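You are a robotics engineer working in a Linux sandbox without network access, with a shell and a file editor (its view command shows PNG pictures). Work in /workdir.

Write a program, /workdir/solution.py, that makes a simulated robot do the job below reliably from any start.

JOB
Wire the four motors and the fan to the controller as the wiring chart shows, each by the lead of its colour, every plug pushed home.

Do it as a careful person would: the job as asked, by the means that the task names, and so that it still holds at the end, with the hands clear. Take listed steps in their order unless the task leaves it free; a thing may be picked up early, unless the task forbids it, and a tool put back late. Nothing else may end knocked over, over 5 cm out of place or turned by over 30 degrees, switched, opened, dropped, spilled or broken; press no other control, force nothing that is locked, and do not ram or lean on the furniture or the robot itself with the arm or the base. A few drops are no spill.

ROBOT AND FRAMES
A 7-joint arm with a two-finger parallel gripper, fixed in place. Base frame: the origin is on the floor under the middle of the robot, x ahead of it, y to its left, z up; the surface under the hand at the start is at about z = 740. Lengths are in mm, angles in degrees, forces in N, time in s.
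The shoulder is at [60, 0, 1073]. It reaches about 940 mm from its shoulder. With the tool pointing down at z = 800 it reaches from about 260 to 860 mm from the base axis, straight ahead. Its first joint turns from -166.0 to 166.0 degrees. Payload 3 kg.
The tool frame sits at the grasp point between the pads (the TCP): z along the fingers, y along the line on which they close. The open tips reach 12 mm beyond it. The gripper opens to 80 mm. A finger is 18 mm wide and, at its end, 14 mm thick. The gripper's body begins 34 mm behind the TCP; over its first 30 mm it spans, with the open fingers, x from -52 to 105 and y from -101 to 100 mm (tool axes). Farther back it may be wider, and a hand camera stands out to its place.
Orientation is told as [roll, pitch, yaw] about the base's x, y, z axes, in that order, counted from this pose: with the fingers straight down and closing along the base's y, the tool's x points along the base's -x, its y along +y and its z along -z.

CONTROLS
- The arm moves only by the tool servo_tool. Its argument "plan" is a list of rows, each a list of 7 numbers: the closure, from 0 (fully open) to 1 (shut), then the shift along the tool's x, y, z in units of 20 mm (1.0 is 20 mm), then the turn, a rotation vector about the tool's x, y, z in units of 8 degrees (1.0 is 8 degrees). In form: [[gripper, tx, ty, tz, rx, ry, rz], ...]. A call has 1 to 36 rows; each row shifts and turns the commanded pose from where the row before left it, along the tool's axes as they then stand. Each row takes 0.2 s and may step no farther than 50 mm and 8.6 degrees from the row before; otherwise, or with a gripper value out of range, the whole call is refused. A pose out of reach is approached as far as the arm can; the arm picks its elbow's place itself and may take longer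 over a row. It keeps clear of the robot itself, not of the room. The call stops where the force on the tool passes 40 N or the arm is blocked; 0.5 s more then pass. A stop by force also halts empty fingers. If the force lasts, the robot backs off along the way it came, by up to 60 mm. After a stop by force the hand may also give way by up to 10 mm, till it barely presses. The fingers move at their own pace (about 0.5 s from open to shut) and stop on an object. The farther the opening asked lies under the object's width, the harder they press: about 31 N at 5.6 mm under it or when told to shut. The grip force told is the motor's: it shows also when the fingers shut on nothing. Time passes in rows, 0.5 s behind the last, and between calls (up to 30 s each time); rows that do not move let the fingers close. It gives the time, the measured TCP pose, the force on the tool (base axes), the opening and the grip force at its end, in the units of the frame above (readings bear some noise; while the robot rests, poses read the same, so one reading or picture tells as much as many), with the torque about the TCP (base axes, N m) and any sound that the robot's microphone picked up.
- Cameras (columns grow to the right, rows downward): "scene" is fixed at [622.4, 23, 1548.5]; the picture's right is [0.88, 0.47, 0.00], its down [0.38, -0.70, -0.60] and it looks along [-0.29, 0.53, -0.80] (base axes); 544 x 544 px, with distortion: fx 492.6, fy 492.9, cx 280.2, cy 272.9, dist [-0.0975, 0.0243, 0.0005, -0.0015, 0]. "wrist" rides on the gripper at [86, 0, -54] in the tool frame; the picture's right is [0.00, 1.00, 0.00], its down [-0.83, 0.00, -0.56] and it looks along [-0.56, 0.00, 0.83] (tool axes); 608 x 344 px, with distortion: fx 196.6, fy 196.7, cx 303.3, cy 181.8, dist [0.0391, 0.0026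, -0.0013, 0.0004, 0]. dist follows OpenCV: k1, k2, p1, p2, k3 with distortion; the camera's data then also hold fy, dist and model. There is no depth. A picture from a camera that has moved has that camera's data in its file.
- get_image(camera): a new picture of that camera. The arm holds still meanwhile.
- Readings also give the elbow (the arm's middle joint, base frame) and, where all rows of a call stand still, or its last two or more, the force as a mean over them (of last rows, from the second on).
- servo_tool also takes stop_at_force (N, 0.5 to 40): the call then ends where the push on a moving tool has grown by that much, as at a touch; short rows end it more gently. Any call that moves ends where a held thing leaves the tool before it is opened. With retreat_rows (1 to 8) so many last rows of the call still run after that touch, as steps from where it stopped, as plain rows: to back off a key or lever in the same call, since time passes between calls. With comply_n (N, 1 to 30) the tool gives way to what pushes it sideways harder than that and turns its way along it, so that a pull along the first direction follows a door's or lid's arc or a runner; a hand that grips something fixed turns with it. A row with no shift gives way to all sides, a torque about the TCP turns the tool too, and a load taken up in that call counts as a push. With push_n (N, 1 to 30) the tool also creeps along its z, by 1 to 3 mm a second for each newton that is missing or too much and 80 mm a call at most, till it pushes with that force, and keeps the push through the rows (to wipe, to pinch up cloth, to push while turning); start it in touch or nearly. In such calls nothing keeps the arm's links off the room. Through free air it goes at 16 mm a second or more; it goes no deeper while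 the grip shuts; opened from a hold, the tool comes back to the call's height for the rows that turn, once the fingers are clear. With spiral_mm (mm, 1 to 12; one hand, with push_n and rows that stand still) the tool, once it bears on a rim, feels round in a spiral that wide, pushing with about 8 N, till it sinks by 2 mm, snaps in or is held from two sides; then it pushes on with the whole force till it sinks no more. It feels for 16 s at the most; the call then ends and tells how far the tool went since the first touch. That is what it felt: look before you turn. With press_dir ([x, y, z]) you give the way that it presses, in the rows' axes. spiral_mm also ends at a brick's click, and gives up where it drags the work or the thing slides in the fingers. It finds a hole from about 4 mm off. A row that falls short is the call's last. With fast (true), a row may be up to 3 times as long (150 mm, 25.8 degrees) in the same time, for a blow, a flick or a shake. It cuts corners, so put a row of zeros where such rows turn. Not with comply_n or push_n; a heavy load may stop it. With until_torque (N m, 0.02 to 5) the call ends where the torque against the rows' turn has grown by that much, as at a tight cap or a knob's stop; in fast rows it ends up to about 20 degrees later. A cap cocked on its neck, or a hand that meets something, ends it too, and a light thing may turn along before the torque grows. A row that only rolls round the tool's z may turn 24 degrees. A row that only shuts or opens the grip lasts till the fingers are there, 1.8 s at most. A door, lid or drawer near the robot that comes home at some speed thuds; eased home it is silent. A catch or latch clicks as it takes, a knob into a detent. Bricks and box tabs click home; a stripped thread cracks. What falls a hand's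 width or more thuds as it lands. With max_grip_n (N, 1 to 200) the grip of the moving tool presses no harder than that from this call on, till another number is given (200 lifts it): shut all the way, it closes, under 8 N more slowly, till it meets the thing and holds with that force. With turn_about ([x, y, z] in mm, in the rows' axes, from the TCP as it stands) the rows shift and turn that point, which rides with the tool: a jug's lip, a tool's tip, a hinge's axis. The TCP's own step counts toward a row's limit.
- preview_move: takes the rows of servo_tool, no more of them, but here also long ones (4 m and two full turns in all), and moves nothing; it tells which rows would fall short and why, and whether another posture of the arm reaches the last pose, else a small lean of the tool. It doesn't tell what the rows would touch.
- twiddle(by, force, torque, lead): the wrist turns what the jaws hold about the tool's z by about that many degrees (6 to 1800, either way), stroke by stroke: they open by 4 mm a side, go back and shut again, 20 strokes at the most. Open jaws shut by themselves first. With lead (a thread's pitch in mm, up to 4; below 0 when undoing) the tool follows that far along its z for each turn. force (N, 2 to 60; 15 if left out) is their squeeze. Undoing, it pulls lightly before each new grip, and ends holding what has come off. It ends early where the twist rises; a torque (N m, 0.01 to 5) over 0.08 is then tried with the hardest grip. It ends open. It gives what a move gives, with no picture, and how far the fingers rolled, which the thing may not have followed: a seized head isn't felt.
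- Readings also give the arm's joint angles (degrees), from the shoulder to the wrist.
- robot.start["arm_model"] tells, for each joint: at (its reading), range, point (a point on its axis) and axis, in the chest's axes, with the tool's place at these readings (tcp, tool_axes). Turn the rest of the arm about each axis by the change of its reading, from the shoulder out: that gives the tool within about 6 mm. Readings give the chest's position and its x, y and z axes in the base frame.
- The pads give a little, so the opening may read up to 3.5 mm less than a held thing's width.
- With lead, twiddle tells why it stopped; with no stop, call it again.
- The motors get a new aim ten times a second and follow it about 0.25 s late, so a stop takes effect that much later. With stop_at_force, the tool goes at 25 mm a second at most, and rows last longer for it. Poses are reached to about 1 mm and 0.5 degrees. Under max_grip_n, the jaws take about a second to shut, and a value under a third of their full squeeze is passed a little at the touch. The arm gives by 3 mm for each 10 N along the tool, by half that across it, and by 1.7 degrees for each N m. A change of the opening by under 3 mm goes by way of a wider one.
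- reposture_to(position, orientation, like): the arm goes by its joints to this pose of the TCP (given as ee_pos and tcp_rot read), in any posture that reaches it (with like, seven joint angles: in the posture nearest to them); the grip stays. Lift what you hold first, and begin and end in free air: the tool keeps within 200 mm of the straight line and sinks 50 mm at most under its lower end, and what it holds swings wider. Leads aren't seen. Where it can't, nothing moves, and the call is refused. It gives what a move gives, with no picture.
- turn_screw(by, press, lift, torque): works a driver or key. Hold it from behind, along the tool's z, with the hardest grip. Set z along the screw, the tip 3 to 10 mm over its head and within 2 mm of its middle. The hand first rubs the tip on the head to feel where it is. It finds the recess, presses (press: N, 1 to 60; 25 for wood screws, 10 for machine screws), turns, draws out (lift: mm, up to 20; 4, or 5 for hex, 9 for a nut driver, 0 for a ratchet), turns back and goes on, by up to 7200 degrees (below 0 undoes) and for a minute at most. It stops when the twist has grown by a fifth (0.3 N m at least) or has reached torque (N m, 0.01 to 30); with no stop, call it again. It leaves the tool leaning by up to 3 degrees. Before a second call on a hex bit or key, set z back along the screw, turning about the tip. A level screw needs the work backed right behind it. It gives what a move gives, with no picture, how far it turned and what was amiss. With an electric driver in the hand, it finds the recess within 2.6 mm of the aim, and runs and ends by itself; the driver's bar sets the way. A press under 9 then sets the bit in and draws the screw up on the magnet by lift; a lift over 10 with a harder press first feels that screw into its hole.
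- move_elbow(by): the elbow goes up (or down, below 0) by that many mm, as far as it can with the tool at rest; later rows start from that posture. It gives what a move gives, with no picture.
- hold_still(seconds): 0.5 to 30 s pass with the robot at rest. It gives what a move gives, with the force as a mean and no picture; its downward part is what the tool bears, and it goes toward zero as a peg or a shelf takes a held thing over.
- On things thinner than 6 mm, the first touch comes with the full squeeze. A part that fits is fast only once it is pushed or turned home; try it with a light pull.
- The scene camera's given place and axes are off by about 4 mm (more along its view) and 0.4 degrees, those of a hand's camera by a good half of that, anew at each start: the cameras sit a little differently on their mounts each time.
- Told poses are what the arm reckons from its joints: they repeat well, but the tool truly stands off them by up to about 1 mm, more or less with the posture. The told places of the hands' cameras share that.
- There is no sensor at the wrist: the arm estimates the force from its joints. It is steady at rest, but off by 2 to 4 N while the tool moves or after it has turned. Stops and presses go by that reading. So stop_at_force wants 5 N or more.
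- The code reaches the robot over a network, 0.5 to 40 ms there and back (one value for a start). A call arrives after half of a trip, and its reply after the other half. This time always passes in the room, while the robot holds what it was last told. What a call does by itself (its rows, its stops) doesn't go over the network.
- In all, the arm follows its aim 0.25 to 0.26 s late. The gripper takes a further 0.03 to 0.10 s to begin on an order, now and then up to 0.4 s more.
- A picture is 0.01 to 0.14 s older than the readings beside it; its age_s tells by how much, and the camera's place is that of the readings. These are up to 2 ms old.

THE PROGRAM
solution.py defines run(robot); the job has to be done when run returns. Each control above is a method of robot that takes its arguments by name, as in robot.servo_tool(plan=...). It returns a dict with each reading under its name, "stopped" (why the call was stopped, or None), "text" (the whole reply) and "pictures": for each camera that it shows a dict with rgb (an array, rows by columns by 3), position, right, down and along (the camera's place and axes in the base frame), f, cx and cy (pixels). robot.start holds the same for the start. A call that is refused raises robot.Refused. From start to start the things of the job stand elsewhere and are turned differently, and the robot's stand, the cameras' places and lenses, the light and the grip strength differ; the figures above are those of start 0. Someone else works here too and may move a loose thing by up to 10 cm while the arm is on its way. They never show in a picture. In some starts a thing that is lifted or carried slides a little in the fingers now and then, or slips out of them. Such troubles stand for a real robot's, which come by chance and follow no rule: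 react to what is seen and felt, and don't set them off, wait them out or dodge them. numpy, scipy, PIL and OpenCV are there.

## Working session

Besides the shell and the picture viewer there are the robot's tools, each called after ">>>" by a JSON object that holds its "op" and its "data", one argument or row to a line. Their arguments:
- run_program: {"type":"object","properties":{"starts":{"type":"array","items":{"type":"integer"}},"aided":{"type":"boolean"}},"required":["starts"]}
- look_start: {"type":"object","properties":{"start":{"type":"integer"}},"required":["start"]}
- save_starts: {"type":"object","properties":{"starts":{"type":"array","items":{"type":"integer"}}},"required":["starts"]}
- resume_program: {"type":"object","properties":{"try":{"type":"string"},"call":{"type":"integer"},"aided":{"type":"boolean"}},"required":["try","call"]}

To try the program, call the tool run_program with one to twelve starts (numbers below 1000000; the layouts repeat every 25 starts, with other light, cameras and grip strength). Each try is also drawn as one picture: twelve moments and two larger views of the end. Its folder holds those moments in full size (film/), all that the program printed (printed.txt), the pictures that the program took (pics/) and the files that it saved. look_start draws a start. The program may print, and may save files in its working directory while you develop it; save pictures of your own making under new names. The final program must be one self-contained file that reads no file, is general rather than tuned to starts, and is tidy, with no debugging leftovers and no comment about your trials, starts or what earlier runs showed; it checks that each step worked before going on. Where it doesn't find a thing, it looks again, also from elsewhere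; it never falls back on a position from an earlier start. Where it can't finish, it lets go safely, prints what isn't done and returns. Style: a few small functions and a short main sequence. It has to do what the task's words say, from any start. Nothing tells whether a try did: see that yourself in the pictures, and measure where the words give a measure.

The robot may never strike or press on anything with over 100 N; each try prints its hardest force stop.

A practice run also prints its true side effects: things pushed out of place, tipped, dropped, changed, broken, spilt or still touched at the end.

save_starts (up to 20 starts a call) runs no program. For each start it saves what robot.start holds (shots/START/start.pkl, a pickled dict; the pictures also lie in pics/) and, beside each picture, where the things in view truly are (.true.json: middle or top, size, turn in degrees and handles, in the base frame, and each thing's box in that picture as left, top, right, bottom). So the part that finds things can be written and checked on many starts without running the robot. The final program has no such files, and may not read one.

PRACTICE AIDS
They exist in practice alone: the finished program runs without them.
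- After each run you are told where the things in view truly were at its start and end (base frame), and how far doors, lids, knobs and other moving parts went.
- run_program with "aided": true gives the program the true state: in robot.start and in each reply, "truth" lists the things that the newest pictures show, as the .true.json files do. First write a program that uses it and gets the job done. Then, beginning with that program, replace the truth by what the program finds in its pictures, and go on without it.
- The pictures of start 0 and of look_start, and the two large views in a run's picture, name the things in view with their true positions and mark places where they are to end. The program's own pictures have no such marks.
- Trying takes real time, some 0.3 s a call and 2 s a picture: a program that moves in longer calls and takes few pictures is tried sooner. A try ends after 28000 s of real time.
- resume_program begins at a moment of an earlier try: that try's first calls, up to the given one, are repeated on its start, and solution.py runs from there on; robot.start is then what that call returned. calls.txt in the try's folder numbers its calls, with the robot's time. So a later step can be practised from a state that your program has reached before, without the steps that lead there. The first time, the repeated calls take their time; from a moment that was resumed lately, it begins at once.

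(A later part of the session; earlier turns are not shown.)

>>> {"op": "run_program", "data": {
  "starts": [250,252,254,258,261,268,269,270,272,273,274,267],
  "aided": true
}}

```text
start 250: the program ran to its end; ended at 510 s after 328 calls; force stops 0; side effects: none; picture: runs/024_start250/film.png
truly, at the start (base frame, mm): red lead middle [219.0, 605.0, 743.0]; red plug middle [309.0, 670.0, 745.0], turned -67.0 degrees; red plug middle [328.0, 625.0, 745.0], turned -67.0 degrees; yellow lead middle [144.0, 706.0, 743.0]; yellow plug middle [208.0, 798.0, 745.0], turned -47.0 degrees; yellow plug middle [240.0, 763.0, 745.0], turned -47.0 degrees; blue lead middle [289.0, 469.0, 743.0]; blue plug middle [345.0, 566.0, 745.0], turned -43.0 degrees; blue plug middle [380.0, 533.0, 745.0], turned -43.0 degrees; green lead middle [554.0, 277.0, 743.0]; green plug middle [578.0, 386.0, 745.0], turned -25.0 degrees; green plug middle [622.0, 366.0, 745.0], turned -25.0 degrees; white lead middle [327.0, 398.0, 743.0]; white plug middle [392.0, 489.0, 745.0], turned -48.0 degrees; white plug middle [424.0, 454.0, 745.0], turned -48.0 degrees
truly, at the end (base frame, mm): red lead middle [323.0, 638.0, 759.0]; red plug middle [275.0, 791.0, 776.0], turned -45.0 degrees; red plug middle [476.0, 589.0, 776.0], turned -45.0 degrees; yellow lead middle [298.0, 621.0, 759.0]; yellow plug middle [323.0, 743.0, 776.0], turned -45.0 degrees; yellow plug middle [420.0, 646.0, 776.0], turned -45.0 degrees; blue lead middle [334.0, 582.0, 760.0]; blue plug middle [371.0, 695.0, 776.0], turned -45.0 degrees; blue plug middle [448.0, 618.0, 776.0], turned -45.0 degrees; green lead middle [477.0, 436.0, 760.0]; green plug middle [533.0, 533.0,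 776.0], turned -45.0 degrees; green plug middle [577.0, 489.0, 776.0], turned -45.0 degrees; white lead middle [494.0, 429.0, 759.0]; white plug middle [505.0, 561.0, 776.0], turned -45.0 degrees; white plug middle [625.0, 441.0, 776.0], turned -45.0 degrees; bed carriage middle [675.0, 187.0, 768.0], turned -45.0 degrees
b'y'g'Ry'.y'RYYBBWWGG[10] cpu 76 rss 223

start 252: the program ran to its end; ended at 549 s after 351 calls; force stops 1, the hardest at 40 N; side effects: none; picture: runs/024_start252/film.png
truly, at the start (base frame, mm): red lead middle [194.0, 524.0, 743.0]; red plug middle [221.0, 630.0, 745.0], turned -25.0 degrees; red plug middle [264.0, 612.0, 745.0], turned -27.0 degrees; yellow lead middle [73.0, 655.0, 743.0]; yellow plug middle [148.0, 738.0, 745.0], turned -55.0 degrees; yellow plug middle [176.0, 699.0, 745.0], turned -55.0 degrees; blue lead middle [236.0, 443.0, 759.0]; blue plug middle [304.0, 529.0, 748.0], turned 117.0 degrees; blue plug middle [313.0, 515.0, 749.0], turned 40.0 degrees; green lead middle [430.0, 301.0, 743.0]; green plug middle [461.0, 409.0, 745.0], turned -28.0 degrees; green plug middle [503.0, 386.0, 745.0], turned -28.0 degrees; white lead middle [324.0, 451.0, 743.0]; white plug middle [411.0, 522.0, 745.0], turned -61.0 degrees; white plug middle [432.0, 479.0, 745.0], turned -63.0 degrees
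truly, at the end (base frame, mm): red lead middle [252.0, 638.0, 759.0]; red plug middle [204.0, 791.0, 776.0], turned -45.0 degrees; red plug middle [406.0, 589.0, 776.0], turned -45.0 degrees; yellow lead middle [227.0, 621.0, 759.0]; yellow plug middle [252.0, 743.0, 776.0], turned -45.0 degrees; yellow plug middle [349.0, 646.0, 776.0], turned -45.0 degrees; blue lead middle [264.0, 581.0, 760.0]; blue plug middle [300.0, 695.0, 776.0], turned -45.0 degrees; blue plug middle [377.0, 617.0, 776.0], turned -45.0 degrees; green lead middle [407.0, 436.0, 760.0]; green plug middle [462.0, 533.0, 776.0], turned -45.0 degrees; green plug middle [506.0, 489.0, 776.0], turned -45.0 degrees; white lead middle [423.0, 429.0, 759.0]; white plug middle [434.0, 561.0, 776.0], turned -45.0 degrees; white plug middle [554.0, 441.0, 776.0], turned -45.0 degrees; bed carriage middle [605.0, 187.0, 768.0], turned -45.0 degrees
y'y'g'g'Rb'RYYBbBWWGG[10] cpu 97 rss 280

start 254: the program ran to its end; ended at 602 s after 399 calls; force stops 1, the hardest at 40 N; side effects: none; picture: runs/024_start254/film.png
truly, at the start (base frame, mm): red lead middle [167.0, 616.0, 744.0]; red plug middle [273.0, 694.0, 745.0], turned -64.0 degrees; red plug middle [261.0, 524.0, 745.0], turned -122.0 degrees; yellow lead middle [167.0, 624.0, 745.0]; yellow plug middle [228.0, 733.0, 746.0], turned -42.0 degrees; yellow plug middle [275.0, 645.0, 745.0], turned -54.0 degrees; blue lead middle [309.0, 393.0, 743.0]; blue plug middle [384.0, 476.0, 745.0], turned -55.0 degrees; blue plug middle [412.0, 437.0, 745.0], turned -55.0 degrees; green lead middle [442.0, 281.0, 743.0]; green plug middle [528.0, 352.0, 745.0], turned -63.0 degrees; green plug middle [550.0, 310.0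, 745.0], turned -63.0 degrees; white lead middle [381.0, 322.0, 743.0]; white plug middle [446.0, 413.0, 745.0], turned -49.0 degrees; white plug middle [478.0, 377.0, 745.0], turned -49.0 degrees
truly, at the end (base frame, mm): red lead middle [322.0, 566.0, 763.0]; red plug middle [275.0, 720.0, 776.0], turned -45.0 degrees; red plug middle [476.0, 519.0, 776.0], turned -45.0 degrees; yellow lead middle [289.0, 564.0, 756.0]; yellow plug middle [323.0, 672.0, 776.0], turned -45.0 degrees; yellow plug middle [420.0, 575.0, 775.0], turned -45.0 degrees; blue lead middle [335.0, 511.0, 760.0]; blue plug middle [371.0, 624.0, 776.0], turned -45.0 degrees; blue plug middle [448.0, 547.0, 776.0], turned -45.0 degrees; green lead middle [477.0, 365.0, 760.0]; green plug middle [533.0, 462.0, 776.0], turned -45.0 degrees; green plug middle [577.0, 418.0, 776.0], turned -45.0 degrees; white lead middle [493.0, 359.0, 759.0]; white plug middle [505.0, 490.0, 776.0], turned -45.0 degrees; white plug middle [625.0, 370.0, 776.0], turned -45.0 degrees; bed carriage middle [675.0, 117.0, 768.0], turned -45.0 degrees
..b'g'g'g'R..RYyYB!BW..WGG[10] cpu 124 rss 284

start 258: the program ran to its end; ended at 496 s after 319 calls; force stops 0; side effects: none; picture: runs/024_start258/film.png
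truly, at the start (base frame, mm): red lead middle [229.0, 500.0, 743.0]; red plug middle [288.0, 595.0, 745.0], turned -44.0 degrees; red plug middle [322.0, 561.0, 745.0], turned -44.0 degrees; yellow lead middle [177.0, 578.0, 743.0]; yellow plug middle [185.0, 690.0, 745.0], turned -17.0 degrees; yellow plug middle [231.0, 676.0, 745.0], turned -17.0 degrees; blue lead middle [381.0, 439.0, 743.0]; blue plug middle [407.0, 548.0, 745.0], turned -26.0 degrees; blue plug middle [450.0, 526.0, 745.0], turned -26.0 degrees; green lead middle [476.0, 192.0, 743.0]; green plug middle [490.0, 304.0, 745.0], turned -20.0 degrees; green plug middle [535.0, 287.0, 745.0], turned -20.0 degrees; white lead middle [482.0, 332.0, 743.0]; white plug middle [559.0, 393.0, 745.0], turned -43.0 degrees; white plug middle [595.0, 360.0, 745.0], turned -43.0 degrees; bed carriage middle [675.0, 117.0, 768.0], turned -45.0 degrees
truly, at the end (base frame, mm): red lead middle [323.0, 567.0, 759.0]; red plug middle [275.0, 720.0, 776.0], turned -45.0 degrees; red plug middle [476.0, 519.0, 776.0], turned -45.0 degrees; yellow lead middle [298.0, 550.0, 759.0]; yellow plug middle [323.0, 672.0, 776.0], turned -45.0 degrees; yellow plug middle [420.0, 575.0, 776.0], turned -45.0 degrees; blue lead middle [334.0, 511.0, 760.0]; blue plug middle [371.0, 624.0, 776.0], turned -45.0 degrees; blue plug middle [448.0, 547.0, 776.0], turned -45.0 degrees; green lead middle [480.0, 362.0, 760.0]; green plug middle [533.0, 462.0, 776.0], turned -45.0 degrees; green plug middle [577.0, 418.0, 776.0], turned -45.0 degrees; white lead middle [486.0, 373.0, 760.0]; white plug middle [505.0, 490.0, 776.0], turned -45.0 degrees; white plug middle [625.0, 370.0, 776.0], turned -45.0 degrees; bed carriage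 middle [675.0, 117.0, 768.0], turned -45.0 degrees
b'b'y'g'R.RYYBBWWGG[10] cpu 78 rss 279

start 261: the program ran to its end; ended at 511 s after 332 calls; force stops 0; side effects: none; picture: runs/024_start261/film.png
truly, at the start (base frame, mm): red lead middle [156.0, 565.0, 743.0]; red plug middle [233.0, 646.0, 745.0], turned -56.0 degrees; red plug middle [259.0, 606.0, 745.0], turned -56.0 degrees; yellow lead middle [41.0, 665.0, 743.0]; yellow plug middle [125.0, 739.0, 745.0], turned -61.0 degrees; yellow plug middle [149.0, 697.0, 745.0], turned -61.0 degrees; blue lead middle [269.0, 509.0, 743.0]; blue plug middle [346.0, 590.0, 745.0], turned -56.0 degrees; blue plug middle [373.0, 550.0, 745.0], turned -56.0 degrees; green lead middle [383.0, 399.0, 743.0]; green plug middle [484.0, 449.0, 745.0], turned -76.0 degrees; green plug middle [495.0, 403.0, 745.0], turned -76.0 degrees; white lead middle [243.0, 410.0, 743.0]; white plug middle [323.0, 489.0, 745.0], turned -58.0 degrees; white plug middle [349.0, 448.0, 745.0], turned -58.0 degrees
truly, at the end (base frame, mm): red lead middle [252.0, 638.0, 759.0]; red plug middle [405.0, 590.0, 776.0], turned -45.0 degrees; yellow lead middle [227.0, 620.0, 758.0]; yellow plug middle [252.0, 743.0, 775.0], turned -45.0 degrees; yellow plug middle [349.0, 646.0, 776.0], turned -45.0 degrees; blue lead middle [263.0, 582.0, 760.0]; blue plug middle [300.0, 695.0, 776.0], turned -45.0 degrees; blue plug middle [377.0, 618.0, 776.0], turned -45.0 degrees; green lead middle [407.0, 435.0, 759.0]; green plug middle [462.0, 533.0, 776.0], turned -45.0 degrees; green plug middle [506.0, 489.0, 776.0], turned -45.0 degrees; white lead middle [422.0, 429.0, 763.0]; white plug middle [434.0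, 561.0, 776.0], turned -45.0 degrees; white plug middle [554.0, 441.0, 776.0], turned -45.0 degrees; bed carriage middle [605.0, 187.0, 768.0], turned -45.0 degrees; carriage rest middle [605.0, 187.0, 749.0], turned -45.0 degrees
y'b'b'b'R..RYYBBGGWW[10] cpu 92 rss 282

start 268: the program ran to its end; ended at 545 s after 348 calls; force stops 0; side effects: none; picture: runs/024_start268/film.png
truly, at the start (base frame, mm): red lead middle [327.0, 509.0, 743.0]; red plug middle [320.0, 621.0, 745.0], turned -9.0 degrees; red plug middle [367.0, 612.0, 745.0], turned -10.0 degrees; yellow lead middle [212.0, 678.0, 743.0]; yellow plug middle [298.0, 749.0, 745.0], turned -63.0 degrees; yellow plug middle [320.0, 706.0, 745.0], turned -63.0 degrees; blue lead middle [332.0, 428.0, 744.0]; blue plug middle [377.0, 537.0, 746.0], turned -37.0 degrees; blue plug middle [427.0, 487.0, 745.0], turned -43.0 degrees; green lead middle [581.0, 235.0, 743.0]; green plug middle [612.0, 342.0, 745.0], turned -29.0 degrees; green plug middle [654.0, 319.0, 745.0], turned -29.0 degrees; white lead middle [459.0, 407.0, 743.0]; white plug middle [526.0, 496.0, 745.0], turned -50.0 degrees; white plug middle [557.0, 460.0, 745.0], turned -50.0 degrees
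truly, at the end (base frame, mm): red lead middle [359.0, 602.0, 760.0]; red plug middle [310.0, 755.0, 776.0], turned -45.0 degrees; red plug middle [512.0, 554.0, 776.0], turned -45.0 degrees; yellow lead middle [333.0, 585.0, 759.0]; yellow plug middle [358.0, 707.0, 776.0], turned -45.0 degrees; yellow plug middle [455.0, 611.0, 776.0], turned -45.0 degrees; blue lead middle [370.0, 546.0, 760.0]; blue plug middle [406.0, 659.0, 776.0], turned -45.0 degrees; blue plug middle [484.0, 582.0, 776.0], turned -45.0 degrees; green lead middle [513.0, 400.0, 760.0]; green plug middle [568.0, 497.0, 776.0], turned -45.0 degrees; green plug middle [612.0, 453.0, 776.0], turned -45.0 degrees; white lead middle [529.0, 394.0, 759.0]; white plug middle [540.0, 526.0, 776.0], turned -45.0 degrees; white plug middle [660.0, 406.0, 776.0], turned -45.0 degrees; bed carriage middle [711.0, 152.0, 768.0], turned -45.0 degrees
truly, parts that move: brown box left front ear turns from 90 (shut) to 0 (open) degrees: -0 at the start, -0 to -0 on the way, -0 at the end
b'b'y'y'b'g'RRYYBBWWGG[10] cpu 83 rss 224

start 269: the program ran to its end; ended at 586 s after 381 calls; force stops 3, the hardest at 40 N; side effects: none; picture: runs/024_start269/film.png
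truly, at the start (base frame, mm): red lead middle [199.0, 515.0, 743.0]; red plug middle [207.0, 626.0, 745.0], turned -17.0 degrees; red plug middle [253.0, 613.0, 745.0], turned -17.0 degrees; yellow lead middle [59.0, 610.0, 743.0]; yellow plug middle [99.0, 714.0, 745.0], turned -33.0 degrees; yellow plug middle [139.0, 688.0, 745.0], turned -33.0 degrees; blue lead middle [331.0, 483.0, 743.0]; blue plug middle [341.0, 594.0, 745.0], turned -17.0 degrees; blue plug middle [387.0, 580.0, 745.0], turned -17.0 degrees; green lead middle [460.0, 282.0, 743.0]; green plug middle [493.0, 388.0, 745.0], turned -30.0 degrees; green plug middle [535.0, 365.0, 745.0], turned -30.0 degrees; white lead middle [384.0, 375.0, 743.0]; white plug middle [415.0, 483.0, 745.0], turned -29.0 degrees; white plug middle [457.0, 459.0, 745.0], turned -29.0 degrees; bed carriage middle [605.0, 187.0, 768.0], turned -45.0 degrees
truly, at the end (base frame, mm): red lead middle [252.0, 638.0, 760.0]; red plug middle [204.0, 791.0, 776.0], turned -45.0 degrees; red plug middle [406.0, 589.0, 776.0], turned -45.0 degrees; yellow lead middle [227.0, 620.0, 759.0]; yellow plug middle [252.0, 743.0, 776.0], turned -45.0 degrees; yellow plug middle [349.0, 646.0, 776.0], turned -45.0 degrees; blue lead middle [264.0, 582.0, 760.0]; blue plug middle [300.0, 695.0, 776.0], turned -45.0 degrees; blue plug middle [377.0, 618.0, 776.0], turned -45.0 degrees; green lead middle [406.0, 436.0, 760.0]; green plug middle [462.0, 533.0, 776.0], turned -45.0 degrees; green plug middle [506.0, 489.0, 776.0], turned -45.0 degrees; white lead middle [423.0, 429.0, 759.0]; white plug middle [434.0, 561.0, 776.0], turned -45.0 degrees; white plug middle [554.0, 441.0, 776.0], turned -45.0 degrees; bed carriage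 middle [605.0, 187.0, 768.0], turned -45.0 degrees
b'b'g'Rb'b'RYYbBBWg'wWGG[10] cpu 102 rss 280

start 270: the program ran to its end; ended at 665 s after 441 calls; force stops 1, the hardest at 40 N; side effects: none; picture: runs/024_start270/film.png
truly, at the start (base frame, mm): red lead middle [97.0, 528.0, 743.0]; red plug middle [146.0, 628.0, 745.0], turned -38.0 degrees; red plug middle [184.0, 599.0, 745.0], turned -40.0 degrees; yellow lead middle [-20.0, 514.0, 741.0]; yellow plug middle [47.0, 605.0, 745.0], turned -42.0 degrees; yellow plug middle [55.0, 587.0, 745.0], turned -33.0 degrees; blue lead middle [190.0, 479.0, 743.0]; blue plug middle [262.0, 566.0, 745.0], turned -48.0 degrees; blue plug middle [287.0, 531.0, 745.0], turned -48.0 degrees; green lead middle [330.0, 251.0, 743.0]; green plug middle [366.0, 357.0, 745.0], turned -31.0 degrees; green plug middle [407.0, 332.0, 745.0], turned -31.0 degrees; white lead middle [270.0, 450.0, 743.0]; white plug middle [357.0, 519.0, 745.0], turned -59.0 degrees; white plug middle [378.0, 478.0, 745.0], turned -65.0 degrees; wiring chart middle [560.0, 657.0, 873.0], turned -47.0 degrees
truly, at the end (base frame, mm): red lead middle [217.0, 602.0, 759.0]; red plug middle [169.0, 755.0, 776.0], turned -45.0 degrees; red plug middle [370.0, 554.0, 776.0], turned -45.0 degrees; yellow lead middle [192.0, 585.0, 760.0]; yellow plug middle [217.0, 707.0, 776.0], turned -45.0 degrees; yellow plug middle [314.0, 610.0, 776.0], turned -45.0 degrees; blue lead middle [229.0, 545.0, 760.0]; blue plug middle [265.0, 659.0, 776.0], turned -45.0 degrees; blue plug middle [342.0, 582.0, 776.0], turned -45.0 degrees; green lead middle [376.0, 397.0, 760.0]; green plug middle [427.0, 497.0, 776.0],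 turned -45.0 degrees; green plug middle [471.0, 453.0, 776.0], turned -45.0 degrees; white lead middle [387.0, 395.0, 759.0]; white plug middle [399.0, 526.0, 776.0], turned -45.0 degrees; white plug middle [519.0, 405.0, 776.0], turned -45.0 degrees; bed carriage middle [569.0, 152.0, 768.0], turned -45.0 degrees
b'b'w'rR..RbyYYBw'g'g'BWWggGG[10] cpu 127 rss 284

start 272: the program ran to its end; ended at 700 s after 443 calls; force stops 1, the hardest at 40 N; side effects: none; picture: runs/024_start272/film.png
truly, at the start (base frame, mm): red lead middle [112.0, 539.0, 744.0]; red plug middle [208.0, 591.0, 746.0], turned -75.0 degrees; red plug middle [224.0, 548.0, 745.0], turned -74.0 degrees; yellow lead middle [103.0, 607.0, 744.0]; yellow plug middle [127.0, 718.0, 745.0], turned -23.0 degrees; yellow plug middle [169.0, 696.0, 745.0], turned -25.0 degrees; blue lead middle [305.0, 442.0, 743.0]; blue plug middle [339.0, 549.0, 745.0], turned -30.0 degrees; blue plug middle [380.0, 524.0, 745.0], turned -31.0 degrees; green lead middle [395.0, 251.0, 743.0]; green plug middle [477.0, 327.0, 745.0], turned -59.0 degrees; green plug middle [502.0, 286.0, 745.0], turned -59.0 degrees; white lead middle [336.0, 370.0, 743.0]; white plug middle [410.0, 454.0, 745.0], turned -53.0 degrees; white plug middle [438.0, 415.0, 745.0], turned -55.0 degrees; bed carriage middle [605.0, 117.0, 768.0], turned -45.0 degrees
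truly, at the end (base frame, mm): red lead middle [252.0, 567.0, 759.0]; red plug middle [204.0, 720.0, 776.0], turned -45.0 degrees; red plug middle [405.0, 519.0, 776.0], turned -45.0 degrees; yellow lead middle [226.0, 552.0, 759.0]; yellow plug middle [252.0, 672.0, 776.0], turned -45.0 degrees; yellow plug middle [349.0, 575.0, 776.0], turned -45.0 degrees; blue lead middle [265.0, 511.0, 759.0]; blue plug middle [300.0, 624.0, 776.0], turned -45.0 degrees; blue plug middle [377.0, 547.0, 776.0], turned -45.0 degrees; green lead middle [407.0, 365.0, 760.0]; green plug middle [462.0, 462.0, 776.0], turned -45.0 degrees; green plug middle [506.0, 418.0, 777.0], turned -45.0 degrees; white lead middle [421.0, 360.0, 759.0]; white plug middle [434.0, 490.0, 776.0], turned -45.0 degrees; white plug middle [554.0, 370.0, 776.0], turned -45.0 degrees; bed carriage middle [605.0, 117.0, 768.0], turned -45.0 degrees
b'b'.g'g'R..RyyYyYBBWg'g'w?WGG[10] cpu 148 rss 285

start 273: the program ran to its end; ended at 735 s after 482 calls; force stops 0; side effects: none; picture: runs/024_start273/film.png
truly, at the start (base frame, mm): red lead middle [271.0, 480.0, 743.0]; red plug middle [280.0, 591.0, 745.0], turned -17.0 degrees; red plug middle [326.0, 578.0, 745.0], turned -21.0 degrees; yellow lead middle [191.0, 630.0, 743.0]; yellow plug middle [244.0, 729.0, 745.0], turned -40.0 degrees; yellow plug middle [280.0, 698.0, 745.0], turned -40.0 degrees; blue lead middle [379.0, 514.0, 743.0]; blue plug middle [474.0, 573.0, 745.0], turned -71.0 degrees; blue plug middle [490.0, 527.0, 745.0], turned -71.0 degrees; green lead middle [470.0, 262.0, 743.0]; green plug middle [516.0, 364.0, 745.0], turned -36.0 degrees; green plug middle [555.0, 336.0, 745.0],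 turned -36.0 degrees; white lead middle [464.0, 365.0, 743.0]; white plug middle [524.0, 460.0, 745.0], turned -45.0 degrees; white plug middle [558.0, 426.0, 745.0], turned -45.0 degrees
truly, at the end (base frame, mm): red lead middle [359.0, 602.0, 759.0]; red plug middle [310.0, 756.0, 776.0], turned -45.0 degrees; red plug middle [512.0, 554.0, 776.0], turned -45.0 degrees; yellow lead middle [333.0, 585.0, 759.0]; yellow plug middle [358.0, 707.0, 776.0], turned -45.0 degrees; yellow plug middle [455.0, 610.0, 776.0], turned -45.0 degrees; blue lead middle [370.0, 545.0, 760.0]; blue plug middle [406.0, 659.0, 776.0], turned -45.0 degrees; blue plug middle [483.0, 582.0, 777.0], turned -45.0 degrees; green lead middle [512.0, 401.0, 760.0]; green plug middle [568.0, 498.0, 776.0], turned -45.0 degrees; green plug middle [612.0, 453.0, 776.0], turned -45.0 degrees; white lead middle [527.0, 396.0, 759.0]; white plug middle [540.0, 526.0, 776.0], turned -45.0 degrees; white plug middle [660.0, 405.0, 776.0], turned -45.0 degrees; bed carriage middle [711.0, 152.0, 768.0], turned -45.0 degrees
y'y'b'b'g'g'Rb'.b'.R.Y.Y.BB.Wg'.g'WGG[10] cpu 158 rss 285

start 274: the program ran to its end; ended at 613 s after 394 calls; force stops 1, the hardest at 40 N; side effects: none; picture: runs/024_start274/film.png
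truly, at the start (base frame, mm): red lead middle [247.0, 622.0, 747.0]; red plug middle [337.0, 686.0, 745.0], turned -68.0 degrees; red plug middle [355.0, 641.0, 745.0], turned -68.0 degrees; yellow lead middle [194.0, 554.0, 743.0]; yellow plug middle [189.0, 666.0, 745.0], turned -10.0 degrees; yellow plug middle [236.0, 658.0, 745.0], turned -10.0 degrees; blue lead middle [366.0, 503.0, 743.0]; blue plug middle [408.0, 606.0, 745.0], turned -35.0 degrees; blue plug middle [447.0, 579.0, 745.0], turned -35.0 degrees; green lead middle [502.0, 340.0, 743.0]; green plug middle [531.0, 448.0, 745.0], turned -27.0 degrees; green plug middle [573.0, 427.0, 745.0], turned -27.0 degrees; white lead middle [402.0, 399.0, 743.0]; white plug middle [457.0, 496.0, 745.0], turned -42.0 degrees; white plug middle [493.0, 464.0, 745.0], turned -42.0 degrees; bed carriage middle [675.0, 187.0, 768.0], turned -45.0 degrees
truly, at the end (base frame, mm): red lead middle [322.0, 636.0, 762.0]; red plug middle [275.0, 791.0, 776.0], turned -45.0 degrees; red plug middle [476.0, 589.0, 776.0], turned -45.0 degrees; yellow lead middle [298.0, 620.0, 759.0]; yellow plug middle [323.0, 743.0, 776.0], turned -45.0 degrees; yellow plug middle [420.0, 646.0, 776.0], turned -45.0 degrees; blue lead middle [334.0, 582.0, 760.0]; blue plug middle [371.0, 695.0, 776.0], turned -45.0 degrees; blue plug middle [448.0, 618.0, 776.0], turned -45.0 degrees; green lead middle [477.0, 436.0, 760.0]; green plug middle [533.0, 533.0, 776.0], turned -45.0 degrees; green plug middle [577.0, 489.0, 776.0], turned -45.0 degrees; white lead middle [493.0, 430.0, 759.0]; white plug middle [505.0, 561.0, 776.0], turned -45.0 degrees; white plug middle [625.0, 441.0, 776.0], turned -45.0 degrees; bed carriage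 middle [675.0, 187.0, 768.0], turned -45.0 degrees
b'b'y'y'.g'g'Ry'RyYYBBWWGG[10] cpu 117 rss 281

start 267: the program ran to its end; ended at 625 s after 414 calls; force stops 0; side effects: none; picture: runs/024_start267/film.png
truly, at the start (base frame, mm): red lead middle [249.0, 557.0, 743.0]; red plug middle [262.0, 667.0, 745.0], turned -19.0 degrees; red plug middle [307.0, 652.0, 745.0], turned -19.0 degrees; yellow lead middle [53.0, 746.0, 743.0]; yellow plug middle [155.0, 793.0, 745.0], turned -77.0 degrees; yellow plug middle [165.0, 746.0, 745.0], turned -77.0 degrees; blue lead middle [353.0, 513.0, 743.0]; blue plug middle [388.0, 619.0, 745.0], turned -35.0 degrees; blue plug middle [428.0, 591.0, 745.0], turned -35.0 degrees; green lead middle [447.0, 412.0, 743.0]; green plug middle [522.0, 495.0, 745.0], turned -54.0 degrees; green plug middle [550.0, 456.0, 745.0], turned -54.0 degrees; white lead middle [322.0, 447.0, 743.0]; white plug middle [386.0, 539.0, 745.0], turned -47.0 degrees; white plug middle [419.0, 504.0, 745.0], turned -47.0 degrees; bed carriage middle [640.0, 223.0, 768.0], turned -45.0 degrees
truly, at the end (base frame, mm): red lead middle [288.0, 673.0, 759.0]; red plug middle [240.0, 826.0, 776.0], turned -45.0 degrees; red plug middle [441.0, 625.0, 776.0], turned -45.0 degrees; yellow lead middle [262.0, 656.0, 759.0]; yellow plug middle [288.0, 778.0, 776.0], turned -45.0 degrees; yellow plug middle [384.0, 681.0, 776.0], turned -45.0 degrees; blue lead middle [304.0, 613.0, 760.0]; blue plug middle [336.0, 730.0, 776.0], turned -45.0 degrees; blue plug middle [413.0, 653.0, 777.0], turned -45.0 degrees; green lead middle [444.0, 470.0, 759.0]; green plug middle [498.0, 568.0, 776.0], turned -45.0 degrees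; green plug middle [541.0, 524.0, 776.0], turned -45.0 degrees; white lead middle [457.0, 465.0, 763.0]; white plug middle [469.0, 596.0, 776.0], turned -45.0 degrees; white plug middle [590.0, 476.0, 776.0], turned -45.0 degrees; bed carriage middle [640.0, 223.0, 768.0], turned -45.0 degrees
b'b'..R...R..Y..Y..B..Bw'w'GGWW[10] cpu 137 rss 283
```

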